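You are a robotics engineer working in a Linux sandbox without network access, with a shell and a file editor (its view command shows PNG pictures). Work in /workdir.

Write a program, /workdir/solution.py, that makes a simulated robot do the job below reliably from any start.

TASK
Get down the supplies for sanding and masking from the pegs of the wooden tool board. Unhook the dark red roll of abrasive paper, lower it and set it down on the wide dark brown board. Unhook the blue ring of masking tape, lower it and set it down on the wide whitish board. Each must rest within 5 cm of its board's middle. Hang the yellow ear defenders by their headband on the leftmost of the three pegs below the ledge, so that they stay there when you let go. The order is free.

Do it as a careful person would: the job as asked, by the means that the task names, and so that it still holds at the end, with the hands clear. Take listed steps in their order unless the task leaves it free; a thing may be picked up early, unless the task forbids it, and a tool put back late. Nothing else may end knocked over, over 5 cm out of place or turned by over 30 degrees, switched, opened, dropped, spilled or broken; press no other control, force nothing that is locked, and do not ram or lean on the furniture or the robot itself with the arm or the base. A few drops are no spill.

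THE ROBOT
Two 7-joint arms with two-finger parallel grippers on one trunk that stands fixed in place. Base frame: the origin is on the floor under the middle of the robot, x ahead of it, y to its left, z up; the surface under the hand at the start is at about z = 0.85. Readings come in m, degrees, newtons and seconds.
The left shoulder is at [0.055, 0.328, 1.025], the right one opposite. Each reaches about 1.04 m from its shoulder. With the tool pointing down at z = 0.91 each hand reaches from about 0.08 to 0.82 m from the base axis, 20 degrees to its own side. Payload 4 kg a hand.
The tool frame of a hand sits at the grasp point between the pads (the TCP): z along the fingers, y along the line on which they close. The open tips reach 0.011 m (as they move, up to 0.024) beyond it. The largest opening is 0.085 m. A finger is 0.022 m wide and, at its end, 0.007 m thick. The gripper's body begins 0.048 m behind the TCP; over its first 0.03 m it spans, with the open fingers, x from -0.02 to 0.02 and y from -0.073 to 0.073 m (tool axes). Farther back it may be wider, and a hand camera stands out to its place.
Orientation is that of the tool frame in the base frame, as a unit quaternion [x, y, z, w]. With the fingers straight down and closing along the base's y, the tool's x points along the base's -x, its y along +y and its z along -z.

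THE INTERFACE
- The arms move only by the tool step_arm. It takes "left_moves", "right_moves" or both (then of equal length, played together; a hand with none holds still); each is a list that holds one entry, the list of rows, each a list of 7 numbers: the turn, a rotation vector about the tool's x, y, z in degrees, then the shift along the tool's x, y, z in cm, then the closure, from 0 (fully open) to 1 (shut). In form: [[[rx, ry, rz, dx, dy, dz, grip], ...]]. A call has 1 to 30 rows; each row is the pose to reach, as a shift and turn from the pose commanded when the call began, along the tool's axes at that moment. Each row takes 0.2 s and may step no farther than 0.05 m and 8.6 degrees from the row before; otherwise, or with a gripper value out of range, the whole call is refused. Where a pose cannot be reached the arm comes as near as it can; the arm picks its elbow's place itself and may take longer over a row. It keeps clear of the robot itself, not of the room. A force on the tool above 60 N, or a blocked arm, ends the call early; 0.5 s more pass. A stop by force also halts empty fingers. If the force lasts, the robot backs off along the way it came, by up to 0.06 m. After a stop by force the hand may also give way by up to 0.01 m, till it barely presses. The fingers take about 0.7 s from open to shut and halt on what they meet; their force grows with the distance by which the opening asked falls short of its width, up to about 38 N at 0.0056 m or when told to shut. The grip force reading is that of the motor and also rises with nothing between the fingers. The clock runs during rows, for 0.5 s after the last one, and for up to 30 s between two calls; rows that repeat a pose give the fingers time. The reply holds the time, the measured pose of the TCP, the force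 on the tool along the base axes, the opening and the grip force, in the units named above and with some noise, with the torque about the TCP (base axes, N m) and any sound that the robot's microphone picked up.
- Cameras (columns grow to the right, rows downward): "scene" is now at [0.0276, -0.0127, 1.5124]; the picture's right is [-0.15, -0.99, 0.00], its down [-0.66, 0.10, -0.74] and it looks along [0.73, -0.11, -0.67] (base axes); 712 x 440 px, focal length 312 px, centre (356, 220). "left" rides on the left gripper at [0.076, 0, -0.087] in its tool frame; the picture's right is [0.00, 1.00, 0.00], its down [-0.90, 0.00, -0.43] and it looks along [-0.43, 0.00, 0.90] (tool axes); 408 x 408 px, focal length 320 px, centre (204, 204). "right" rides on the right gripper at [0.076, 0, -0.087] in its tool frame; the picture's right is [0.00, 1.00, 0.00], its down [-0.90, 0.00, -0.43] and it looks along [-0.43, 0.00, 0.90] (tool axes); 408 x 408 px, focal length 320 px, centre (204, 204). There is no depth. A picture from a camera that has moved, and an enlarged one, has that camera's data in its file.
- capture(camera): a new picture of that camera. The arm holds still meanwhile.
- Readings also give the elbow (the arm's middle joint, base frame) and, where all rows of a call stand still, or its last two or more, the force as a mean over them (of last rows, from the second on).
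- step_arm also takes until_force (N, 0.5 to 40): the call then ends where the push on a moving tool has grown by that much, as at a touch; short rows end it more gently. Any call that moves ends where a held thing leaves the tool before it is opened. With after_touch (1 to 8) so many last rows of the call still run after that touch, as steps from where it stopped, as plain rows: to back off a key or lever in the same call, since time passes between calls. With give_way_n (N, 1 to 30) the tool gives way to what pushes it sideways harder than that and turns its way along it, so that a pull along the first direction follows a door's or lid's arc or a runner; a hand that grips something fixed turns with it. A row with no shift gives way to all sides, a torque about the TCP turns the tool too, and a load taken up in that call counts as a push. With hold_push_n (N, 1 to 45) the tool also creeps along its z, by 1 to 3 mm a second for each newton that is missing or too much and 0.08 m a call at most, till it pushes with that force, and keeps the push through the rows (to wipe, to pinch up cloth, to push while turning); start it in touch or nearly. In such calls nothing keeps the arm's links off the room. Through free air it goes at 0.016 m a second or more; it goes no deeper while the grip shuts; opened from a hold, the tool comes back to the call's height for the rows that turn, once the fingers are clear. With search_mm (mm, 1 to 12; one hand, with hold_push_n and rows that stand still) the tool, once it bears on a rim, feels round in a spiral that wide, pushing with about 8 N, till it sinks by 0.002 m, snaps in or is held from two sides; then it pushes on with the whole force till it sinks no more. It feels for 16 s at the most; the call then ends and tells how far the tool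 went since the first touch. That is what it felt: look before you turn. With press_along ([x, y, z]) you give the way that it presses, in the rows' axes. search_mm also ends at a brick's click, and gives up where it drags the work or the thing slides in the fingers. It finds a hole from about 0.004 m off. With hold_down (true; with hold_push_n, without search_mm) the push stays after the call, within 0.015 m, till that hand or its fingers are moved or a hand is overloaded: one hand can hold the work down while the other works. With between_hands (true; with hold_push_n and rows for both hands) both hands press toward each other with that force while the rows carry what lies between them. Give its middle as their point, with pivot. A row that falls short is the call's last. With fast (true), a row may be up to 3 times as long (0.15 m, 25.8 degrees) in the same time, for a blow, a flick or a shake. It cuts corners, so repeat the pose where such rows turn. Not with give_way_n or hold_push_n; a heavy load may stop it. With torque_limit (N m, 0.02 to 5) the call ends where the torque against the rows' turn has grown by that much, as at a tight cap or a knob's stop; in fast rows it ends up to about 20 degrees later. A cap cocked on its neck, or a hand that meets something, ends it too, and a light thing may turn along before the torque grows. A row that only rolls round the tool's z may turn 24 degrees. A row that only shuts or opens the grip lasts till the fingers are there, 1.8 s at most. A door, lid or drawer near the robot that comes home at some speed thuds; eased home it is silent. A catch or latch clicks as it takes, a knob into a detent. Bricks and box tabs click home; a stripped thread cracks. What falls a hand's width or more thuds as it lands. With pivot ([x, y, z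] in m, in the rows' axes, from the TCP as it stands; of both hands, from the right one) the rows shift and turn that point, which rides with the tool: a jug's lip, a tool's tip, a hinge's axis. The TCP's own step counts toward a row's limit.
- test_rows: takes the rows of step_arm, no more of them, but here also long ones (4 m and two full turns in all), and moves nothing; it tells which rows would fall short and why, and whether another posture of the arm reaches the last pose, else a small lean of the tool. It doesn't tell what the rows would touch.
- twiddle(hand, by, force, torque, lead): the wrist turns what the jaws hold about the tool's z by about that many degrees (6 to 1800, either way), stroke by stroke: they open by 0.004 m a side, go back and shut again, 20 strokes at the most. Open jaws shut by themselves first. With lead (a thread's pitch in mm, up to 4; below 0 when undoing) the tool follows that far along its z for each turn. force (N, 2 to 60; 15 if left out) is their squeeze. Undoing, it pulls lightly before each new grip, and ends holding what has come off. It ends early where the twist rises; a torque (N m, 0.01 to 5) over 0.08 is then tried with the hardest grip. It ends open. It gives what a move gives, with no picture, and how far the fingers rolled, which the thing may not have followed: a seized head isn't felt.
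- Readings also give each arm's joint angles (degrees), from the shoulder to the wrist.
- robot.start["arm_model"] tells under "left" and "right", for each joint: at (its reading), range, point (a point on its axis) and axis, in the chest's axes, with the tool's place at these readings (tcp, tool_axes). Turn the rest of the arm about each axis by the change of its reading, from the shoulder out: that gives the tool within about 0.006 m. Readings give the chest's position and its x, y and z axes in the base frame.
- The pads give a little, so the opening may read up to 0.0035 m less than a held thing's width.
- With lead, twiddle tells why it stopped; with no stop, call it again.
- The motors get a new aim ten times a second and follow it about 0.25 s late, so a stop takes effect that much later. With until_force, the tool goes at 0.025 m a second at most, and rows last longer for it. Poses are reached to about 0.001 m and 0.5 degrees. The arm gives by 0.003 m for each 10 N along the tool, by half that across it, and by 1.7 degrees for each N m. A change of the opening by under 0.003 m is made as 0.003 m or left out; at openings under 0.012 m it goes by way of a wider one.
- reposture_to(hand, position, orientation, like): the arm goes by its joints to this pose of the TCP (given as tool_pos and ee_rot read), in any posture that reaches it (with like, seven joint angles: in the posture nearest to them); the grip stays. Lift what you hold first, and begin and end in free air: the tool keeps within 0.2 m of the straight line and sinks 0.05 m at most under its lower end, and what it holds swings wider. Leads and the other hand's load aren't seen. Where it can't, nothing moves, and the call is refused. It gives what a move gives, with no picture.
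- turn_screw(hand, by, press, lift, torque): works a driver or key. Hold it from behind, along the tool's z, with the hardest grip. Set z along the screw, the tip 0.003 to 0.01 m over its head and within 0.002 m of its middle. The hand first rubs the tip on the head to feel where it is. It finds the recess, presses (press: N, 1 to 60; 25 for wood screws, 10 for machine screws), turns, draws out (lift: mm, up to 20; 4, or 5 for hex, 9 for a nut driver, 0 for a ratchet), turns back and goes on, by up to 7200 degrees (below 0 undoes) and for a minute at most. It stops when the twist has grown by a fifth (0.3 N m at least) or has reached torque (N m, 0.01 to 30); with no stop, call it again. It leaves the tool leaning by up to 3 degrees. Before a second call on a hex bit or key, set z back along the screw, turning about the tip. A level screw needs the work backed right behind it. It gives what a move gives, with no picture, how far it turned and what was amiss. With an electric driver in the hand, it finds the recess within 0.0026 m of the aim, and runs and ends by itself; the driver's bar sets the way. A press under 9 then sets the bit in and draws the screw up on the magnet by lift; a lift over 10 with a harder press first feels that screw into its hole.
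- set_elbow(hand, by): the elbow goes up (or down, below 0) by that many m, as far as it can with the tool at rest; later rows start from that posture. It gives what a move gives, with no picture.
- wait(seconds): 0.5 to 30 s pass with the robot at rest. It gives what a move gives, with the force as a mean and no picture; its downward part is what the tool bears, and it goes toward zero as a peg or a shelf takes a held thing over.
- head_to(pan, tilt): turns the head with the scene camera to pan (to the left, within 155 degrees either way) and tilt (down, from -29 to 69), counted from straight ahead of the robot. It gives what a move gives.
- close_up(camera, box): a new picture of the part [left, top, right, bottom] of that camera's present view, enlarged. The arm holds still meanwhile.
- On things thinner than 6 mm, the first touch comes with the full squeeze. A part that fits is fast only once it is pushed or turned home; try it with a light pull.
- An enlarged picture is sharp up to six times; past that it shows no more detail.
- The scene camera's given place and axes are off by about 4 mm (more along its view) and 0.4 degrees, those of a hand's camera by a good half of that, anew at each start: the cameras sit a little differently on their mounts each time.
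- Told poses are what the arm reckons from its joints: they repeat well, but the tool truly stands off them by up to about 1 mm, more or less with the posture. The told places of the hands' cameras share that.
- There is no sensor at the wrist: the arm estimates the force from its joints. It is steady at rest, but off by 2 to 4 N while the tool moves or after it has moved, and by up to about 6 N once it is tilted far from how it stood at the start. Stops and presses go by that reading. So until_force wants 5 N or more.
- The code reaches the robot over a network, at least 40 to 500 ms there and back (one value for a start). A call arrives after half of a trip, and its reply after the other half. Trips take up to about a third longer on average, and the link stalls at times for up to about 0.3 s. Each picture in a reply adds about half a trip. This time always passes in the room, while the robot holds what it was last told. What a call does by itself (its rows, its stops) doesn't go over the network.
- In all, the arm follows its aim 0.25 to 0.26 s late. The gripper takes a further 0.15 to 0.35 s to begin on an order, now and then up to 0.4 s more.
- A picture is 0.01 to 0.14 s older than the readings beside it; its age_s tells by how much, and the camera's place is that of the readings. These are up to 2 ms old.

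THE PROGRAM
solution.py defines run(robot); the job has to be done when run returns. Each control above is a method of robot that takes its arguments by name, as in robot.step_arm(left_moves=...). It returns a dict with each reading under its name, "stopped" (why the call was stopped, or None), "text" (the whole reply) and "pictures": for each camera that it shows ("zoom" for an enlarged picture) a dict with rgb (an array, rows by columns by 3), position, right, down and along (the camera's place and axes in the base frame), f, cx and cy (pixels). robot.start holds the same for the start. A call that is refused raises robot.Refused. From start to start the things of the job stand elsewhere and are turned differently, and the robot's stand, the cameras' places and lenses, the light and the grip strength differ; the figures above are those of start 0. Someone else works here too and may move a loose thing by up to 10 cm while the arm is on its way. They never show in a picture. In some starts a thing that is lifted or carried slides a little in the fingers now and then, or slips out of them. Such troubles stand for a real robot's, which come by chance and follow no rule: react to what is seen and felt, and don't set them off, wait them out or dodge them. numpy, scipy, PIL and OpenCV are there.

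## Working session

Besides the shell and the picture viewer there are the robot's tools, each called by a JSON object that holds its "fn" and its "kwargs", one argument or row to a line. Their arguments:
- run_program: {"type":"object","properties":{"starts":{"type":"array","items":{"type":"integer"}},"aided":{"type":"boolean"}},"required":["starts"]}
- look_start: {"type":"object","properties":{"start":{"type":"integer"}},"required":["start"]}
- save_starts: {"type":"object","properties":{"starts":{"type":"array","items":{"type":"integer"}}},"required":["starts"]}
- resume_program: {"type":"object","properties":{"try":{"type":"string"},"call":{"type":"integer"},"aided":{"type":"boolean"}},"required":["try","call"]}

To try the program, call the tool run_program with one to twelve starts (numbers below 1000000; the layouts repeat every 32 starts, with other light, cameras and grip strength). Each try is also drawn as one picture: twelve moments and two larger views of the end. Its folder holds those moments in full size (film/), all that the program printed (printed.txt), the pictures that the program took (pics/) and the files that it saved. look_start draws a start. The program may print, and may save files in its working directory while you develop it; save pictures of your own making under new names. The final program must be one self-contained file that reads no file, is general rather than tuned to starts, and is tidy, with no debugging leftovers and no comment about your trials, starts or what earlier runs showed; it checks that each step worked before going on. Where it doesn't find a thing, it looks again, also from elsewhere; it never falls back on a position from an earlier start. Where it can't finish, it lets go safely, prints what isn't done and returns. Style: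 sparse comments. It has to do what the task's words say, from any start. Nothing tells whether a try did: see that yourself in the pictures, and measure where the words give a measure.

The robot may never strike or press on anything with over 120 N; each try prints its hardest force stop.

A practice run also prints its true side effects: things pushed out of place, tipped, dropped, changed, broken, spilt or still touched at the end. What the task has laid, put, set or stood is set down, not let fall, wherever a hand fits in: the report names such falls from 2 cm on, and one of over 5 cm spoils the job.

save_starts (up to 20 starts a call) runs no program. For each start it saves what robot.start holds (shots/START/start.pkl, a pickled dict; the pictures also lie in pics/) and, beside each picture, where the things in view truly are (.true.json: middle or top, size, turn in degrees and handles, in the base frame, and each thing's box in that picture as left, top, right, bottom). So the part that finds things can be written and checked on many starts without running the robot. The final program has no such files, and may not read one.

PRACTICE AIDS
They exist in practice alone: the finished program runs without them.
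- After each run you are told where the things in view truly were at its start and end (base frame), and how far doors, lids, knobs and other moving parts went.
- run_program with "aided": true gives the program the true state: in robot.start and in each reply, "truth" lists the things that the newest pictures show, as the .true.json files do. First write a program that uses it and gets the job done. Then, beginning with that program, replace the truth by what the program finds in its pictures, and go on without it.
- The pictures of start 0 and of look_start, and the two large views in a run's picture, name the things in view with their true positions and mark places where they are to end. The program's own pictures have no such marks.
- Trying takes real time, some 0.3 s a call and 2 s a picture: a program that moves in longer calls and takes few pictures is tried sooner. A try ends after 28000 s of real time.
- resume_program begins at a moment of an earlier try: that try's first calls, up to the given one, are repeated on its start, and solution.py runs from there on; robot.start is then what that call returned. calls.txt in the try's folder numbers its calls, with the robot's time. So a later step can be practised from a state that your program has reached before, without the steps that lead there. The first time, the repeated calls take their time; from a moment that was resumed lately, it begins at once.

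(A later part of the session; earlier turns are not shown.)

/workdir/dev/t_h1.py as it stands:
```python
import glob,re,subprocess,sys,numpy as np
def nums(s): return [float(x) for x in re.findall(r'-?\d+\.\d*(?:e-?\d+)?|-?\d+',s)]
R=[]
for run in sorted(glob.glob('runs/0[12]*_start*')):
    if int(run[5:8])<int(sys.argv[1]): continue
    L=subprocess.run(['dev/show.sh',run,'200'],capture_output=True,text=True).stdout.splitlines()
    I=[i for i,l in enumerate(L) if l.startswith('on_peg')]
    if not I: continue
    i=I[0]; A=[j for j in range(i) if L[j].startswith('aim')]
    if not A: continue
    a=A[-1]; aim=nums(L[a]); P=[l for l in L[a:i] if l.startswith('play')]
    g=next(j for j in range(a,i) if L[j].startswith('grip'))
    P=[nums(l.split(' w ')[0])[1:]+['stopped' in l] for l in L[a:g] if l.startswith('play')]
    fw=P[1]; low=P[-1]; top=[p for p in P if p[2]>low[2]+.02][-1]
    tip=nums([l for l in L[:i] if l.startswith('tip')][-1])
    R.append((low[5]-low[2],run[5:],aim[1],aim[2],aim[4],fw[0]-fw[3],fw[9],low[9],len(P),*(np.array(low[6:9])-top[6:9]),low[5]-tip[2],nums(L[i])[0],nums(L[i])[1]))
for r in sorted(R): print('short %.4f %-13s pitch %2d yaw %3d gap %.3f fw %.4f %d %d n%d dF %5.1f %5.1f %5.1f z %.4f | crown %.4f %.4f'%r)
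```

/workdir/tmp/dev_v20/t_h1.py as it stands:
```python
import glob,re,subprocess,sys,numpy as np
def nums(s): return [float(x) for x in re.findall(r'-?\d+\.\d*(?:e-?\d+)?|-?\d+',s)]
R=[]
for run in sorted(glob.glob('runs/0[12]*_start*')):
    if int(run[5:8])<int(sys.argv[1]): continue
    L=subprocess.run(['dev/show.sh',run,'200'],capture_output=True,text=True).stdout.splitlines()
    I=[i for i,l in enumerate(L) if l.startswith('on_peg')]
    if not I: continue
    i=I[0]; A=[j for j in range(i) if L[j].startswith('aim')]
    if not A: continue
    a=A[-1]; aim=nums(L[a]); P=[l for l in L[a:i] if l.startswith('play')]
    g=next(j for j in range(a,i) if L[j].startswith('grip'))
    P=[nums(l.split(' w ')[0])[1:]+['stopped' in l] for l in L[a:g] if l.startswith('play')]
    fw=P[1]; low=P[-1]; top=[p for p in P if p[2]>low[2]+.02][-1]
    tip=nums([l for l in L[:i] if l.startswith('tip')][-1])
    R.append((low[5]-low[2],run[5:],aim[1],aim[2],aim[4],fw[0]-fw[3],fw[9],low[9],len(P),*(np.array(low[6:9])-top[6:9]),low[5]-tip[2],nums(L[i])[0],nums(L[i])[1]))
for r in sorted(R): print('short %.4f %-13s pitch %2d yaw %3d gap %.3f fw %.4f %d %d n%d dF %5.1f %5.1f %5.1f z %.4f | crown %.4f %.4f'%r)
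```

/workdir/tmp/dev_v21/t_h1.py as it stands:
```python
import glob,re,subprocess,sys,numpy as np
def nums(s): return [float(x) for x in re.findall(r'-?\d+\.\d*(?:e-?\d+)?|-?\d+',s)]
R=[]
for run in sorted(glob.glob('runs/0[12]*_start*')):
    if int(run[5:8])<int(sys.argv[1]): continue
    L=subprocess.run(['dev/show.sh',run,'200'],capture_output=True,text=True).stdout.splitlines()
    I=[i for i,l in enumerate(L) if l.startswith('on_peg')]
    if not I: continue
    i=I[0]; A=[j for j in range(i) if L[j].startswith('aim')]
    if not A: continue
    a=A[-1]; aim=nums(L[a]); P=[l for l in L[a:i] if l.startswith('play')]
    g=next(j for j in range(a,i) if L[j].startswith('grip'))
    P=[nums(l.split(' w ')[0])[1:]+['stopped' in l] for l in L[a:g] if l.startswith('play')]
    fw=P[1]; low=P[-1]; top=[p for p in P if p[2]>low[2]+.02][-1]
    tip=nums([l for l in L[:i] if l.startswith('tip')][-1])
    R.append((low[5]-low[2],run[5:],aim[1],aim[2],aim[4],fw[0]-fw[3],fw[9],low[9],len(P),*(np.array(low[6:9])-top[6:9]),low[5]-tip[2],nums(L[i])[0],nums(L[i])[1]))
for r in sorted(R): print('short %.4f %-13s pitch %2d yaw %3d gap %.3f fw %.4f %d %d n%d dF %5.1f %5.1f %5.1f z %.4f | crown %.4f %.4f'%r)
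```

{"fn": "run_program", "kwargs": {
  "starts": [192,193,194,195,196,197,198,199,200,201,202,204]
}}

```text
start 192: the program ran to its end; ended at 239 s after 103 calls; force stops 0; side effects: none; picture: runs/033_start192/film.png
truly, at the start (base frame, m): abrasive roll middle [0.92, -0.25, 1.207], turned -78.0 degrees; walnut board middle [0.491, -0.449, 0.861], turned 93.0 degrees; masking tape middle [0.922, 0.0, 1.194], turned -103.0 degrees; ash board middle [0.521, -0.177, 0.86], turned -86.0 degrees; ear defenders middle [0.316, 0.128, 0.891], turned -11.0 degrees; left peg top [0.96, 0.0, 1.229], turned -90.0 degrees; walnut offcut middle [0.33, 0.32, 0.862], turned -90.0 degrees; walnut block middle [0.43, 0.38, 0.867], turned -96.0 degrees; ash offcut middle [0.265, 0.29, 0.862], turned -60.0 degrees; ash block middle [0.45, 0.52, 0.867], turned -82.0 degrees; left dowel middle [0.57, 0.2, 0.898], slid to 0.0 (shut 0.0, open 0.014); dowelled rail middle [0.57, 0.13, 0.87], turned -90.0 degrees; felt polishing block middle [0.7, -0.32, 0.871], turned -57.0 degrees; middle bench drawer middle [0.429, -0.375, 0.695], slid to 0.0 (shut 0.0, open 0.36); sanding block middle [0.68, -0.15, 0.865], turned -73.0 degrees
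truly, at the end (base frame, m): abrasive roll middle [0.492, -0.451, 0.89], turned -98.0 degrees; walnut board middle [0.491, -0.449, 0.861], turned 93.0 degrees; masking tape middle [0.525, -0.181, 0.882], turned -81.0 degrees; ash board middle [0.521, -0.177, 0.86], turned -86.0 degrees; ear defenders middle [0.938, 0.0, 1.144], turned -94.0 degrees; left peg top [0.96, 0.0, 1.229], turned -90.0 degrees; walnut offcut middle [0.33, 0.32, 0.862], turned -90.0 degrees; ash offcut middle [0.265, 0.29, 0.862], turned -60.0 degrees; walnut block middle [0.43, 0.38, 0.867], turned -96.0 degrees; ash block middle [0.45, 0.52, 0.867], turned -82.0 degrees
truly, parts that move: left dowel slides from 0 (shut) to 14 (open) mm: 0 at the start, 0 to 0 on the way, 0 at the end; middle bench drawer slides from 0 (shut) to 360 (open) mm: 0 at the start, 0 to 0 on the way, 0 at the end; left bench drawer slides from 0 (shut) to 360 (open) mm: 0 at the start, 0 to 0 on the way, 0 at the end
All done.

start 193: the program ran to its end; ended at 230 s after 107 calls; force stops 0; side effects: none; picture: runs/033_start193/film.png
truly, at the start (base frame, m): abrasive roll middle [0.92, -0.05, 1.207], turned -78.0 degrees; walnut board middle [0.409, -0.167, 0.861], turned -48.0 degrees; masking tape middle [0.922, 0.2, 1.194], turned -103.0 degrees; ash board middle [0.404, 0.073, 0.86], turned -173.0 degrees; ear defenders middle [0.322, 0.284, 0.891], turned 148.0 degrees; left peg top [0.96, 0.2, 1.229], turned -90.0 degrees; left dowel middle [0.57, 0.4, 0.898], slid to 0.0 (shut 0.0, open 0.014); right dowel middle [0.57, 0.26, 0.898], slid to 0.0 (shut 0.0, open 0.014); dowelled rail middle [0.57, 0.33, 0.87], turned -90.0 degrees; ash offcut middle [0.265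, 0.49, 0.862], turned -60.0 degrees; walnut offcut middle [0.33, 0.52, 0.862], turned -90.0 degrees; oak rail middle [0.52, -0.5, 0.865], turned -97.0 degrees; walnut block middle [0.43, 0.58, 0.867], turned -96.0 degrees; glue brush middle [0.62, -0.48, 0.857], turned -90.0 degrees; wooden mallet middle [0.7, 0.31, 0.88], turned -87.0 degrees; glue pot middle [0.7, -0.44, 0.873], turned -90.0 degrees
truly, at the end (base frame, m): abrasive roll middle [0.411, -0.166, 0.89], turned -60.0 degrees; walnut board middle [0.409, -0.167, 0.861], turned -48.0 degrees; masking tape middle [0.404, 0.069, 0.882], turned -170.0 degrees; ash board middle [0.404, 0.073, 0.86], turned -173.0 degrees; ear defenders middle [0.943, 0.202, 1.143], turned -96.0 degrees; left peg top [0.96, 0.2, 1.229], turned -90.0 degrees; ash offcut middle [0.265, 0.49, 0.862], turned -60.0 degrees; walnut offcut middle [0.33, 0.52, 0.862], turned -90.0 degrees; walnut block middle [0.43, 0.58, 0.867], turned -96.0 degrees; oak rail middle [0.52, -0.5, 0.865], turned -97.0 degrees; drill guard middle [0.602, 0.702, 1.189], turned to 0.0 degrees (shut 0.0, open 100.0); drill stop button middle [0.584, 0.684, 1.325], slid to -0.0 (shut 0.0, open 0.004); drill start button middle [0.584, 0.716, 1.325], slid to -0.0 (shut 0.0, open 0.004); dowelled rail middle [0.57, 0.33, 0.87], turned -90.0 degrees
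truly, parts that move: left dowel slides from 0 (shut) to 14 (open) mm: 0 at the start, 0 to 0 on the way, 0 at the end; right dowel slides from 0 (shut) to 14 (open) mm: 0 at the start, 0 to 0 on the way, 0 at the end; drill guard turns from 0 (shut) to 100 (open) degrees: 0 at the start, 0 to 0 on the way, 0 at the end; drill stop button slides from 0 (shut) to 4 (open) mm: -0 at the start, -0 to -0 on the way, -0 at the end; drill start button slides from 0 (shut) to 4 (open) mm: -0 at the start, -0 to -0 on the way, -0 at the end; drill chuck turns from 0 (shut) to 360 (open) degrees: 0 at the start, 0 to 0 on the way, 0 at the end; drill feed lever turns from 0 (shut) to 100 (open) degrees: -0 at the start, -0 to -0 on the way, -0 at the end; drill quill slides from 0 (shut) to 60 (open) mm: -0 at the start, -0 to -0 on the way, -0 at the end
All done.

start 194: the program ran to its end; ended at 214 s after 101 calls; force stops 0; side effects: none; picture: runs/033_start194/film.png
truly, at the start (base frame, m): abrasive roll middle [0.92, 0.05, 1.207], turned -78.0 degrees; walnut board middle [0.391, -0.124, 0.861], turned 35.0 degrees; masking tape middle [0.922, 0.3, 1.194], turned -103.0 degrees; ash board middle [0.55, 0.13, 0.86], turned -96.0 degrees; ear defenders middle [0.324, 0.146, 0.891], turned 158.0 degrees; left peg top [0.96, 0.3, 1.229], turned -90.0 degrees; right dowel middle [0.57, 0.36, 0.898], slid to 0.0 (shut 0.0, open 0.014); oak rail middle [0.52, -0.4, 0.865], turned -97.0 degrees; dowelled rail middle [0.57, 0.43, 0.87], turned -90.0 degrees; glue brush middle [0.62, -0.38, 0.857], turned -90.0 degrees; ash offcut middle [0.265, 0.59, 0.862], turned -60.0 degrees; walnut offcut middle [0.33, 0.62, 0.862], turned -90.0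 degrees; wood shaving middle [0.49, -0.6, 0.852], turned -128.0 degrees; wooden mallet middle [0.7, 0.41, 0.88], turned -87.0 degrees; glue pot middle [0.7, -0.34, 0.873], turned -90.0 degrees; sanding block middle [0.68, 0.15, 0.865], turned -73.0 degrees
truly, at the end (base frame, m): abrasive roll middle [0.391, -0.123, 0.89], turned -152.0 degrees; walnut board middle [0.391, -0.124, 0.861], turned 35.0 degrees; masking tape middle [0.551, 0.13, 0.882], turned -89.0 degrees; ash board middle [0.55, 0.13, 0.86], turned -96.0 degrees; ear defenders middle [0.942, 0.3, 1.143], turned -88.0 degrees; left peg top [0.96, 0.3, 1.229], turned -90.0 degrees; ash offcut middle [0.265, 0.59, 0.862], turned -60.0 degrees; walnut offcut middle [0.33, 0.62, 0.862], turned -90.0 degrees; oak rail middle [0.52, -0.4, 0.865], turned -97.0 degrees; walnut block middle [0.43, 0.68, 0.867], turned -96.0 degrees; wood shaving middle [0.49, -0.6, 0.852], turned -128.0 degrees; dowelled rail middle [0.57, 0.43, 0.87], turned -90.0 degrees
truly, parts that move: right dowel slides from 0 (shut) to 14 (open) mm: 0 at the start, 0 to 0 on the way, 0 at the end; middle bench drawer slides from 0 (shut) to 360 (open) mm: 0 at the start, 0 to 0 on the way, 0 at the end; drill feed lever turns from 0 (shut) to 100 (open) degrees: -0 at the start, -0 to -0 on the way, -0 at the end
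All done.

start 195: the program ran to its end; ended at 211 s after 101 calls; force stops 0; side effects: none; picture: runs/033_start195/film.png
truly, at the start (base frame, m): abrasive roll middle [0.92, -0.25, 1.207], turned -78.0 degrees; walnut board middle [0.394, -0.369, 0.861], turned 3.0 degrees; masking tape middle [0.922, 0.0, 1.194], turned -103.0 degrees; ash board middle [0.384, -0.16, 0.86], turned 16.0 degrees; ear defenders middle [0.384, 0.121, 0.891], turned -169.0 degrees; left peg top [0.96, 0.0, 1.229], turned -90.0 degrees; walnut offcut middle [0.33, 0.32, 0.862], turned -90.0 degrees; walnut block middle [0.43, 0.38, 0.867], turned -96.0 degrees; drill guard middle [0.602, 0.502, 1.189], turned to 0.0 degrees (shut 0.0, open 100.0); ash offcut middle [0.265, 0.29, 0.862], turned -60.0 degrees; drill chuck middle [0.65, 0.5, 1.192], turned to 0.0 degrees (shut 0.0, open 360.0); ash block middle [0.45, 0.52, 0.867], turned -82.0 degrees; left dowel middle [0.57, 0.2, 0.898], slid to 0.0 (shut 0.0, open 0.014); drill quill middle [0.65, 0.5, 1.284], slid to -0.0 (shut 0.0, open 0.06); dowelled rail middle [0.57, 0.13, 0.87], turned -90.0 degrees; drill feed lever middle [0.674, 0.422, 1.376], turned to -0.0 degrees (shut 0.0, open 100.0)
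truly, at the end (base frame, m): abrasive roll middle [0.396, -0.37, 0.89], turned 172.0 degrees; walnut board middle [0.394, -0.369, 0.861], turned 3.0 degrees; masking tape middle [0.388, -0.163, 0.882], turned -157.0 degrees; ash board middle [0.384, -0.16, 0.86], turned 16.0 degrees; ear defenders middle [0.942, -0.001, 1.143], turned -84.0 degrees; left peg top [0.96, 0.0, 1.229], turned -90.0 degrees; drill guard middle [0.602, 0.502, 1.189], turned to 0.0 degrees (shut 0.0, open 100.0); walnut offcut middle [0.33, 0.32, 0.862], turned -90.0 degrees; drill stop button middle [0.584, 0.484, 1.325], slid to -0.0 (shut 0.0, open 0.004); drill start button middle [0.584, 0.516, 1.325], slid to -0.0 (shut 0.0, open 0.004); ash offcut middle [0.265, 0.29, 0.862], turned -60.0 degrees; walnut block middle [0.43, 0.38, 0.867], turned -96.0 degrees; ash block middle [0.45, 0.52, 0.867], turned -82.0 degrees; drill chuck middle [0.65, 0.5, 1.192], turned to 0.0 degrees (shut 0.0, open 360.0); drill quill middle [0.65, 0.5, 1.284], slid to -0.0 (shut 0.0, open 0.06); drill feed lever middle [0.674, 0.422, 1.376], turned to -0.0 degrees (shut 0.0, open 100.0)
truly, parts that move: drill guard turns from 0 (shut) to 100 (open) degrees: 0 at the start, 0 to 0 on the way, 0 at the end; drill chuck turns from 0 (shut) to 360 (open) degrees: 0 at the start, 0 to 0 on the way, 0 at the end; left dowel slides from 0 (shut) to 14 (open) mm: 0 at the start, 0 to 0 on the way, 0 at the end; drill quill slides from 0 (shut) to 60 (open) mm: -0 at the start, -0 to -0 on the way, -0 at the end; drill feed lever turns from 0 (shut) to 100 (open) degrees: -0 at the start, -0 to -0 on the way, -0 at the end; middle bench drawer slides from 0 (shut) to 360 (open) mm: 0 at the start, 0 to 0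 on the way, 0 at the end; drill stop button slides from 0 (shut) to 4 (open) mm: -0 at the start, -0 to -0 on the way, -0 at the end; drill start button slides from 0 (shut) to 4 (open) mm: -0 at the start, -0 to -0 on the way, -0 at the end
All done.

start 196: the program ran to its end; ended at 245 s after 112 calls; force stops 0; side effects: none; picture: runs/033_start196/film.png
truly, at the start (base frame, m): abrasive roll middle [0.92, -0.35, 1.207], turned -78.0 degrees; walnut board middle [0.458, -0.545, 0.861], turned -166.0 degrees; masking tape middle [0.922, -0.1, 1.194], turned -103.0 degrees; ash board middle [0.55, -0.27, 0.86], turned -96.0 degrees; ear defenders middle [0.325, -0.124, 0.891], turned 124.0 degrees; left peg top [0.96, -0.1, 1.229], turned -90.0 degrees; drill guard middle [0.602, 0.402, 1.189], turned to 0.0 degrees (shut 0.0, open 100.0); walnut block middle [0.43, 0.28, 0.867], turned -96.0 degrees; ash block middle [0.45, 0.42, 0.867], turned -82.0 degrees; walnut offcut middle [0.33, 0.22, 0.862], turned -90.0 degrees; ash offcut middle [0.265, 0.19, 0.862], turned -60.0 degrees; left dowel middle [0.57, 0.1, 0.898], slid to 0.0 (shut 0.0, open 0.014); sanding block middle [0.68, -0.25, 0.865], turned -73.0 degrees; felt polishing block middle [0.7, -0.42, 0.871], turned -57.0 degrees; dowelled rail middle [0.57, 0.03, 0.87], turned -90.0 degrees
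truly, at the end (base frame, m): abrasive roll middle [0.459, -0.545, 0.89], turned -180.0 degrees; walnut board middle [0.458, -0.545, 0.861], turned -166.0 degrees; masking tape middle [0.548, -0.274, 0.882], turned -88.0 degrees; ash board middle [0.55, -0.27, 0.86], turned -96.0 degrees; ear defenders middle [0.946, -0.1, 1.142], turned -84.0 degrees; left peg top [0.96, -0.1, 1.229], turned -90.0 degrees; drill guard middle [0.602, 0.402, 1.189], turned to 0.0 degrees (shut 0.0, open 100.0); ash block middle [0.45, 0.42, 0.867], turned -82.0 degrees; walnut block middle [0.43, 0.28, 0.867], turned -96.0 degrees; walnut offcut middle [0.33, 0.22, 0.862], turned -90.0 degrees; ash offcut middle [0.265, 0.19, 0.862], turned -60.0 degrees
truly, parts that move: drill guard turns from 0 (shut) to 100 (open) degrees: 0 at the start, 0 to 0 on the way, 0 at the end; left dowel slides from 0 (shut) to 14 (open) mm: 0 at the start, 0 to 0 on the way, 0 at the end; middle bench drawer slides from 0 (shut) to 360 (open) mm: 0 at the start, 0 to 0 on the way, 0 at the end; left bench drawer slides from 0 (shut) to 360 (open) mm: 0 at the start, 0 to 0 on the way, 0 at the end
All done.

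start 197: the program ran to its end; ended at 242 s after 101 calls; force stops 0; side effects: none; picture: runs/033_start197/film.png
truly, at the start (base frame, m): abrasive roll middle [0.92, -0.35, 1.207], turned -78.0 degrees; walnut board middle [0.502, -0.569, 0.861], turned 8.0 degrees; masking tape middle [0.922, -0.1, 1.194], turned -103.0 degrees; ash board middle [0.55, -0.27, 0.86], turned -96.0 degrees; ear defenders middle [0.324, -0.156, 0.891], turned -30.0 degrees; left peg top [0.96, -0.1, 1.229], turned -90.0 degrees; drill guard middle [0.602, 0.402, 1.189], turned to 0.0 degrees (shut 0.0, open 100.0); walnut block middle [0.43, 0.28, 0.867], turned -96.0 degrees; ash block middle [0.45, 0.42, 0.867], turned -82.0 degrees; drill chuck middle [0.65, 0.4, 1.192], turned to 0.0 degrees (shut 0.0, open 360.0); drill stop button middle [0.584, 0.384, 1.325], slid to -0.0 (shut 0.0, open 0.004); walnut offcut middle [0.33, 0.22, 0.862], turned -90.0 degrees; drill start button middle [0.584, 0.416, 1.325], slid to -0.0 (shut 0.0, open 0.004); ash offcut middle [0.265, 0.19, 0.862], turned -60.0 degrees; drill quill middle [0.65, 0.4, 1.284], slid to -0.0 (shut 0.0, open 0.06); left dowel middle [0.57, 0.1, 0.898], slid to 0.0 (shut 0.0, open 0.014)
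truly, at the end (base frame, m): abrasive roll middle [0.504, -0.57, 0.89], turned 178.0 degrees; walnut board middle [0.502, -0.569, 0.861], turned 9.0 degrees; masking tape middle [0.548, -0.27, 0.882], turned -90.0 degrees; ash board middle [0.55, -0.27, 0.86], turned -96.0 degrees; ear defenders middle [0.938, -0.1, 1.144], turned -84.0 degrees; left peg top [0.96, -0.1, 1.229], turned -90.0 degrees; drill guard middle [0.602, 0.402, 1.189], turned to 0.0 degrees (shut 0.0, open 100.0); drill start button middle [0.584, 0.416, 1.325], slid to -0.0 (shut 0.0, open 0.004); drill stop button middle [0.584, 0.384, 1.325], slid to -0.0 (shut 0.0, open 0.004); ash block middle [0.45, 0.42, 0.867], turned -82.0 degrees; drill chuck middle [0.65, 0.4, 1.192], turned to 0.0 degrees (shut 0.0, open 360.0); walnut block middle [0.43, 0.28, 0.867], turned -96.0 degrees; walnut offcut middle [0.33, 0.22, 0.862], turned -90.0 degrees; drill quill middle [0.65, 0.4, 1.284], slid to -0.0 (shut 0.0, open 0.06); ash offcut middle [0.265, 0.19, 0.862], turned -60.0 degrees
truly, parts that move: drill guard turns from 0 (shut) to 100 (open) degrees: 0 at the start, 0 to 0 on the way, 0 at the end; drill chuck turns from 0 (shut) to 360 (open) degrees: 0 at the start, 0 to 0 on the way, 0 at the end; drill stop button slides from 0 (shut) to 4 (open) mm: -0 at the start, -0 to -0 on the way, -0 at the end; drill start button slides from 0 (shut) to 4 (open) mm: -0 at the start, -0 to -0 on the way, -0 at the end; drill quill slides from 0 (shut) to 60 (open) mm: -0 at the start, -0 to -0 on the way, -0 at the end; left dowel slides from 0 (shut) to 14 (open) mm: 0 at the start, 0 to 0 on the way, 0 at the end; middle bench drawer slides from 0 (shut) to 360 (open) mm: 0 at the start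, 0 to 0 on the way, 0 at the end; left bench drawer slides from 0 (shut) to 360 (open) mm: 0 at the start, 0 to 0 on the way, 0 at the end
All done.

start 198: the program ran to its end; ended at 220 s after 104 calls; force stops 0; side effects: none; picture: runs/033_start198/film.png
truly, at the start (base frame, m): abrasive roll middle [0.92, -0.25, 1.207], turned -78.0 degrees; walnut board middle [0.483, -0.413, 0.861], turned -13.0 degrees; masking tape middle [0.922, 0.0, 1.194], turned -103.0 degrees; ash board middle [0.55, -0.17, 0.86], turned -96.0 degrees; ear defenders middle [0.35, -0.239, 0.891], turned 91.0 degrees; left peg top [0.96, 0.0, 1.229], turned -90.0 degrees; walnut offcut middle [0.33, 0.32, 0.862], turned -90.0 degrees; walnut block middle [0.43, 0.38, 0.867], turned -96.0 degrees; drill guard middle [0.602, 0.502, 1.189], turned to 0.0 degrees (shut 0.0, open 100.0); ash offcut middle [0.265, 0.29, 0.862], turned -60.0 degrees; drill chuck middle [0.65, 0.5, 1.192], turned to 0.0 degrees (shut 0.0, open 360.0); ash block middle [0.45, 0.52, 0.867], turned -82.0 degrees; drill quill middle [0.65, 0.5, 1.284], slid to -0.0 (shut 0.0, open 0.06); dowelled rail middle [0.57, 0.13, 0.87], turned -90.0 degrees; drill feed lever middle [0.674, 0.422, 1.376], turned to -0.0 degrees (shut 0.0, open 100.0); felt polishing block middle [0.7, -0.32, 0.871], turned -57.0 degrees
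truly, at the end (base frame, m): abrasive roll middle [0.482, -0.41, 0.89], turned -23.0 degrees; walnut board middle [0.483, -0.413, 0.861], turned -13.0 degrees; masking tape middle [0.549, -0.174, 0.882], turned -91.0 degrees; ash board middle [0.55, -0.17, 0.86], turned -96.0 degrees; ear defenders middle [0.941, 0.001, 1.143], turned -102.0 degrees; left peg top [0.96, 0.0, 1.229], turned -90.0 degrees; drill guard middle [0.602, 0.502, 1.189], turned to 0.0 degrees (shut 0.0, open 100.0); walnut offcut middle [0.33, 0.32, 0.862], turned -90.0 degrees; ash offcut middle [0.265, 0.29, 0.862], turned -60.0 degrees; walnut block middle [0.43, 0.38, 0.867], turned -96.0 degrees; ash block middle [0.45, 0.52, 0.867], turned -82.0 degrees; drill chuck middle [0.65, 0.5, 1.192], turned to 0.0 degrees (shut 0.0, open 360.0); drill quill middle [0.65, 0.5, 1.284], slid to -0.0 (shut 0.0, open 0.06); drill feed lever middle [0.674, 0.422, 1.376], turned to -0.0 degrees (shut 0.0, open 100.0)
truly, parts that move: drill guard turns from 0 (shut) to 100 (open) degrees: 0 at the start, 0 to 0 on the way, 0 at the end; drill chuck turns from 0 (shut) to 360 (open) degrees: 0 at the start, 0 to 0 on the way, 0 at the end; drill quill slides from 0 (shut) to 60 (open) mm: -0 at the start, -0 to -0 on the way, -0 at the end; drill feed lever turns from 0 (shut) to 100 (open) degrees: -0 at the start, -0 to -0 on the way, -0 at the end; middle bench drawer slides from 0 (shut) to 360 (open) mm: 0 at the start, 0 to 0 on the way, 0 at the end; left bench drawer slides from 0 (shut) to 360 (open) mm: 0 at the start, 0 to 0 on the way, 0 at the end
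All done.

start 199: the program ran to its end; ended at 217 s after 102 calls; force stops 0; side effects: none; picture: runs/033_start199/film.png
truly, at the start (base frame, m): abrasive roll middle [0.92, -0.15, 1.207], turned -78.0 degrees; walnut board middle [0.425, -0.356, 0.861], turned 147.0 degrees; masking tape middle [0.922, 0.1, 1.194], turned -103.0 degrees; ash board middle [0.55, -0.07, 0.86], turned -96.0 degrees; ear defenders middle [0.336, 0.089, 0.891], turned -136.0 degrees; left peg top [0.96, 0.1, 1.229], turned -90.0 degrees; walnut offcut middle [0.33, 0.42, 0.862], turned -90.0 degrees; ash offcut middle [0.265, 0.39, 0.862], turned -60.0 degrees; walnut block middle [0.43, 0.48, 0.867], turned -96.0 degrees; left dowel middle [0.57, 0.3, 0.898], slid to 0.0 (shut 0.0, open 0.014); dowelled rail middle [0.57, 0.23, 0.87], turned -90.0 degrees; right dowel middle [0.57, 0.16, 0.898], slid to 0.0 (shut 0.0, open 0.014); ash block middle [0.45, 0.62, 0.867], turned -82.0 degrees; oak rail middle [0.52, -0.6, 0.865], turned -97.0 degrees; felt polishing block middle [0.7, -0.22, 0.871], turned -57.0 degrees; oil dish middle [0.72, -0.37, 0.873], turned -90.0 degrees
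truly, at the end (base frame, m): abrasive roll middle [0.427, -0.355, 0.89], turned -43.0 degrees; walnut board middle [0.425, -0.356, 0.861], turned 147.0 degrees; masking tape middle [0.552, -0.07, 0.882], turned -89.0 degrees; ash board middle [0.55, -0.07, 0.86], turned -96.0 degrees; ear defenders middle [0.939, 0.098, 1.144], turned -87.0 degrees; left peg top [0.96, 0.1, 1.229], turned -90.0 degrees; ash offcut middle [0.265, 0.39, 0.862], turned -60.0 degrees; walnut offcut middle [0.33, 0.42, 0.862], turned -90.0 degrees; walnut block middle [0.43, 0.48, 0.867], turned -96.0 degrees; drill guard middle [0.602, 0.602, 1.189], turned to 0.0 degrees (shut 0.0, open 100.0); ash block middle [0.45, 0.62, 0.867], turned -82.0 degrees; drill chuck middle [0.65, 0.6, 1.192], turned to 0.0 degrees (shut 0.0, open 360.0); oak rail middle [0.52, -0.6, 0.865], turned -97.0 degrees; left dowel middle [0.57, 0.3, 0.898], slid to 0.0 (shut 0.0, open 0.014)
truly, parts that move: left dowel slides from 0 (shut) to 14 (open) mm: 0 at the start, 0 to 0 on the way, 0 at the end; right dowel slides from 0 (shut) to 14 (open) mm: 0 at the start, 0 to 0 on the way, 0 at the end; middle bench drawer slides from 0 (shut) to 360 (open) mm: 0 at the start, 0 to 0 on the way, 0 at the end; drill guard turns from 0 (shut) to 100 (open) degrees: 0 at the start, 0 to 0 on the way, 0 at the end; drill chuck turns from 0 (shut) to 360 (open) degrees: 0 at the start, 0 to 0 on the way, 0 at the end; left bench drawer slides from 0 (shut) to 360 (open) mm: 0 at the start, 0 to 0 on the way, 0 at the end
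All done.

start 200: the program ran to its end; ended at 209 s after 103 calls; force stops 0; side effects: none; picture: runs/033_start200/film.png
truly, at the start (base frame, m): abrasive roll middle [0.92, -0.25, 1.207], turned -78.0 degrees; walnut board middle [0.461, -0.42, 0.861], turned 8.0 degrees; masking tape middle [0.922, 0.0, 1.194], turned -103.0 degrees; ash board middle [0.55, -0.17, 0.86], turned -96.0 degrees; ear defenders middle [0.403, 0.115, 0.891], turned -122.0 degrees; left peg top [0.96, 0.0, 1.229], turned -90.0 degrees; walnut offcut middle [0.33, 0.32, 0.862], turned -90.0 degrees; walnut block middle [0.43, 0.38, 0.867], turned -96.0 degrees; drill guard middle [0.602, 0.502, 1.189], turned to 0.0 degrees (shut 0.0, open 100.0); ash offcut middle [0.265, 0.29, 0.862], turned -60.0 degrees; drill chuck middle [0.65, 0.5, 1.192], turned to 0.0 degrees (shut 0.0, open 360.0); ash block middle [0.45, 0.52, 0.867], turned -82.0 degrees; left dowel middle [0.57, 0.2, 0.898], slid to 0.0 (shut 0.0, open 0.014); drill quill middle [0.65, 0.5, 1.284], slid to -0.0 (shut 0.0, open 0.06); dowelled rail middle [0.57, 0.13, 0.87], turned -90.0 degrees; drill feed lever middle [0.674, 0.422, 1.376], turned to -0.0 degrees (shut 0.0, open 100.0)
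truly, at the end (base frame, m): abrasive roll middle [0.466, -0.421, 0.89], turned 171.0 degrees; walnut board middle [0.461, -0.42, 0.861], turned 8.0 degrees; masking tape middle [0.552, -0.169, 0.882], turned -89.0 degrees; ash board middle [0.55, -0.17, 0.86], turned -96.0 degrees; ear defenders middle [0.939, 0.001, 1.143], turned -94.0 degrees; left peg top [0.96, 0.0, 1.229], turned -90.0 degrees; drill guard middle [0.602, 0.502, 1.189], turned to 0.0 degrees (shut 0.0, open 100.0); walnut offcut middle [0.33, 0.32, 0.862], turned -90.0 degrees; ash offcut middle [0.265, 0.29, 0.862], turned -60.0 degrees; walnut block middle [0.43, 0.38, 0.867], turned -96.0 degrees; ash block middle [0.45, 0.52, 0.867], turned -82.0 degrees; drill chuck middle [0.65, 0.5, 1.192], turned to 0.0 degrees (shut 0.0, open 360.0); drill quill middle [0.65, 0.5, 1.284], slid to -0.0 (shut 0.0, open 0.06); drill feed lever middle [0.674, 0.422, 1.376], turned to -0.0 degrees (shut 0.0, open 100.0)
truly, parts that move: drill guard turns from 0 (shut) to 100 (open) degrees: 0 at the start, 0 to 0 on the way, 0 at the end; drill chuck turns from 0 (shut) to 360 (open) degrees: 0 at the start, 0 to 0 on the way, 0 at the end; left dowel slides from 0 (shut) to 14 (open) mm: 0 at the start, 0 to 0 on the way, 0 at the end; drill quill slides from 0 (shut) to 60 (open) mm: -0 at the start, -0 to -0 on the way, -0 at the end; drill feed lever turns from 0 (shut) to 100 (open) degrees: -0 at the start, -0 to -0 on the way, -0 at the end; middle bench drawer slides from 0 (shut) to 360 (open) mm: 0 at the start, 0 to 0 on the way, 0 at the end; right dowel slides from 0 (shut) to 14 (open) mm: 0 at the start, 0 to 0 on the way, 0 at the end
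All done.

start 201: the program ran to its end; ended at 213 s after 100 calls; force stops 0; side effects: none; picture: runs/033_start201/film.png
truly, at the start (base frame, m): abrasive roll middle [0.92, 0.0, 1.207], turned -78.0 degrees; walnut board middle [0.459, -0.192, 0.861], turned 77.0 degrees; masking tape middle [0.922, 0.25, 1.194], turned -103.0 degrees; ash board middle [0.507, 0.106, 0.86], turned -80.0 degrees; ear defenders middle [0.307, 0.265, 0.891], turned -19.0 degrees; left peg top [0.96, 0.25, 1.229], turned -90.0 degrees; right dowel middle [0.57, 0.31, 0.898], slid to 0.0 (shut 0.0, open 0.014); oak rail middle [0.52, -0.45, 0.865], turned -97.0 degrees; left dowel middle [0.57, 0.45, 0.898], slid to 0.0 (shut 0.0, open 0.014); dowelled rail middle [0.57, 0.38, 0.87], turned -90.0 degrees; ash offcut middle [0.265, 0.54, 0.862], turned -60.0 degrees; walnut offcut middle [0.33, 0.57, 0.862], turned -90.0 degrees; glue brush middle [0.62, -0.43, 0.857], turned -90.0 degrees; walnut block middle [0.43, 0.63, 0.867], turned -96.0 degrees; wooden mallet middle [0.7, 0.36, 0.88], turned -87.0 degrees; glue pot middle [0.7, -0.39, 0.873], turned -90.0 degrees
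truly, at the end (base frame, m): abrasive roll middle [0.463, -0.193, 0.89], turned -113.0 degrees; walnut board middle [0.459, -0.192, 0.861], turned 77.0 degrees; masking tape middle [0.509, 0.106, 0.882], turned -77.0 degrees; ash board middle [0.507, 0.106, 0.86], turned -80.0 degrees; ear defenders middle [0.938, 0.25, 1.144], turned -89.0 degrees; left peg top [0.96, 0.25, 1.229], turned -90.0 degrees; ash offcut middle [0.265, 0.54, 0.862], turned -60.0 degrees; walnut offcut middle [0.33, 0.57, 0.862], turned -90.0 degrees; walnut block middle [0.43, 0.63, 0.867], turned -96.0 degrees; oak rail middle [0.52, -0.45, 0.865], turned -97.0 degrees; dowelled rail middle [0.57, 0.38, 0.87], turned -90.0 degrees; wood shaving middle [0.49, -0.65, 0.852], turned -128.0 degrees
truly, parts that move: right dowel slides from 0 (shut) to 14 (open) mm: 0 at the start, 0 to 0 on the way, 0 at the end; left dowel slides from 0 (shut) to 14 (open) mm: 0 at the start, 0 to 0 on the way, 0 at the end; middle bench drawer slides from 0 (shut) to 360 (open) mm: 0 at the start, 0 to 0 on the way, 0 at the end; left bench drawer slides from 0 (shut) to 360 (open) mm: 0 at the start, 0 to 0 on the way, 0 at the end
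All done.

start 202: the program ran to its end; ended at 209 s after 103 calls; force stops 0; side effects: none; picture: runs/033_start202/film.png
truly, at the start (base frame, m): abrasive roll middle [0.97, -0.1, 1.207], turned -78.0 degrees; walnut board middle [0.478, -0.264, 0.861], turned -178.0 degrees; masking tape middle [0.972, 0.15, 1.194], turned -103.0 degrees; ash board middle [0.598, -0.035, 0.86], turned 88.0 degrees; ear defenders middle [0.373, 0.115, 0.891], turned 104.0 degrees; left peg top [1.01, 0.15, 1.229], turned -90.0 degrees; ash offcut middle [0.315, 0.44, 0.862], turned -60.0 degrees; walnut offcut middle [0.38, 0.47, 0.862], turned -90.0 degrees; left dowel middle [0.62, 0.35, 0.898], slid to 0.0 (shut 0.0, open 0.014); walnut block middle [0.48, 0.53, 0.867], turned -96.0 degrees; right dowel middle [0.62, 0.21, 0.898], slid to 0.0 (shut 0.0, open 0.014); dowelled rail middle [0.62, 0.28, 0.87], turned -90.0 degrees; oak rail middle [0.57, -0.55, 0.865], turned -97.0 degrees; drill guard middle [0.652, 0.652, 1.189], turned to 0.0 degrees (shut 0.0, open 100.0); ash block middle [0.5, 0.67, 0.867], turned -82.0 degrees; left bench drawer middle [0.479, 0.365, 0.695], slid to 0.0 (shut 0.0, open 0.36)
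truly, at the end (base frame, m): abrasive roll middle [0.478, -0.259, 0.89], turned -2.0 degrees; walnut board middle [0.478, -0.264, 0.861], turned -178.0 degrees; masking tape middle [0.597, -0.032, 0.882], turned -82.0 degrees; ash board middle [0.598, -0.035, 0.86], turned 89.0 degrees; ear defenders middle [0.997, 0.152, 1.142], turned -95.0 degrees; left peg top [1.01, 0.15, 1.229], turned -90.0 degrees; ash offcut middle [0.315, 0.44, 0.862], turned -60.0 degrees; walnut offcut middle [0.38, 0.47, 0.862], turned -90.0 degrees; walnut block middle [0.48, 0.53, 0.867], turned -96.0 degrees; drill guard middle [0.652, 0.652, 1.189], turned to 0.0 degrees (shut 0.0, open 100.0); oak rail middle [0.57, -0.55, 0.865], turned -97.0 degrees; ash block middle [0.5, 0.67, 0.867], turned -82.0 degrees
truly, parts that move: left dowel slides from 0 (shut) to 14 (open) mm: 0 at the start, 0 to 0 on the way, 0 at the end; right dowel slides from 0 (shut) to 14 (open) mm: 0 at the start, 0 to 0 on the way, 0 at the end; drill guard turns from 0 (shut) to 100 (open) degrees: 0 at the start, 0 to 0 on the way, 0 at the end; left bench drawer slides from 0 (shut) to 360 (open) mm: 0 at the start, 0 to 0 on the way, 0 at the end; drill chuck turns from 0 (shut) to 360 (open) degrees: 0 at the start, 0 to 0 on the way, 0 at the end; drill quill slides from 0 (shut) to 60 (open) mm: -0 at the start, -0 to -0 on the way, -0 at the end; drill feed lever turns from 0 (shut) to 100 (open) degrees: -0 at the start, -0 to -0 on the way, -0 at the end; middle bench drawer slides from 0 (shut) to 360 (open) mm: 0 at the start, 0 to 0 on the way, 0 at the end
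All done.

start 204: the program ran to its end; ended at 200 s after 101 calls; force stops 0; side effects: none; picture: runs/033_start204/film.png
truly, at the start (base frame, m): abrasive roll middle [0.97, 0.0, 1.207], turned -78.0 degrees; walnut board middle [0.417, -0.225, 0.861], turned 19.0 degrees; masking tape middle [0.972, 0.25, 1.194], turned -103.0 degrees; ash board middle [0.519, 0.05, 0.86], turned 168.0 degrees; ear defenders middle [0.443, 0.294, 0.891], turned -99.0 degrees; left peg top [1.01, 0.25, 1.229], turned -90.0 degrees; right dowel middle [0.62, 0.31, 0.898], slid to 0.0 (shut 0.0, open 0.014); ash offcut middle [0.315, 0.54, 0.862], turned -60.0 degrees; oak rail middle [0.57, -0.45, 0.865], turned -97.0 degrees; walnut offcut middle [0.38, 0.57, 0.862], turned -90.0 degrees; left dowel middle [0.62, 0.45, 0.898], slid to 0.0 (shut 0.0, open 0.014); dowelled rail middle [0.62, 0.38, 0.87], turned -90.0 degrees; walnut block middle [0.48, 0.63, 0.867], turned -96.0 degrees; glue brush middle [0.67, -0.43, 0.857], turned -90.0 degrees
truly, at the end (base frame, m): abrasive roll middle [0.418, -0.225, 0.89], turned 6.0 degrees; walnut board middle [0.417, -0.225, 0.861], turned 19.0 degrees; masking tape middle [0.521, 0.048, 0.882], turned 174.0 degrees; ash board middle [0.519, 0.05, 0.86], turned 168.0 degrees; ear defenders middle [0.989, 0.25, 1.143], turned -88.0 degrees; left peg top [1.01, 0.25, 1.229], turned -90.0 degrees; ash offcut middle [0.315, 0.54, 0.862], turned -60.0 degrees; walnut offcut middle [0.38, 0.57, 0.862], turned -90.0 degrees; walnut block middle [0.48, 0.63, 0.867], turned -96.0 degrees; oak rail middle [0.57, -0.45, 0.865], turned -97.0 degrees
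truly, parts that move: right dowel slides from 0 (shut) to 14 (open) mm: 0 at the start, 0 to 0 on the way, 0 at the end; left dowel slides from 0 (shut) to 14 (open) mm: 0 at the start, 0 to 0 on the way, 0 at the end; middle bench drawer slides from 0 (shut) to 360 (open) mm: 0 at the start, 0 to 0 on the way, 0 at the end; left bench drawer slides from 0 (shut) to 360 (open) mm: 0 at the start, 0 to 0 on the way, 0 at the end; drill guard turns from 0 (shut) to 100 (open) degrees: 0 at the start, 0 to 0 on the way, 0 at the end; drill chuck turns from 0 (shut) to 360 (open) degrees: 0 at the start, 0 to 0 on the way, 0 at the end; drill feed lever turns from 0 (shut) to 100 (open) degrees: -0 at the start, -0 to -0 on the way, -0 at the end
All done.
```

```bash
cd /workdir && cat dev/build.sh && python3 dev/t_h1.py 33; ls runs | tail -15
```

```text
#!/bin/bash
cd /workdir/dev
if [ "$1" = final ]; then cat 00_head.py 10_view.py 20_ring.py 30_ear.py 40_board.py 50_arm.py 60_body.py 70_job.py | grep -v '#D$' > ../solution.py
else cat 00_head.py dbg.py 10_view.py 20_ring.py 30_ear.py 40_board.py 50_arm.py 60_body.py 70_job.py $1 > ../solution.py; fi
cd ..; python3 -m py_compile solution.py && wc -l solution.py
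030_start168
031_start168
032_start168
033_start192
033_start193
033_start194
033_start195
033_start196
033_start197
033_start198
033_start199
033_start200
033_start201
033_start202
033_start204
```

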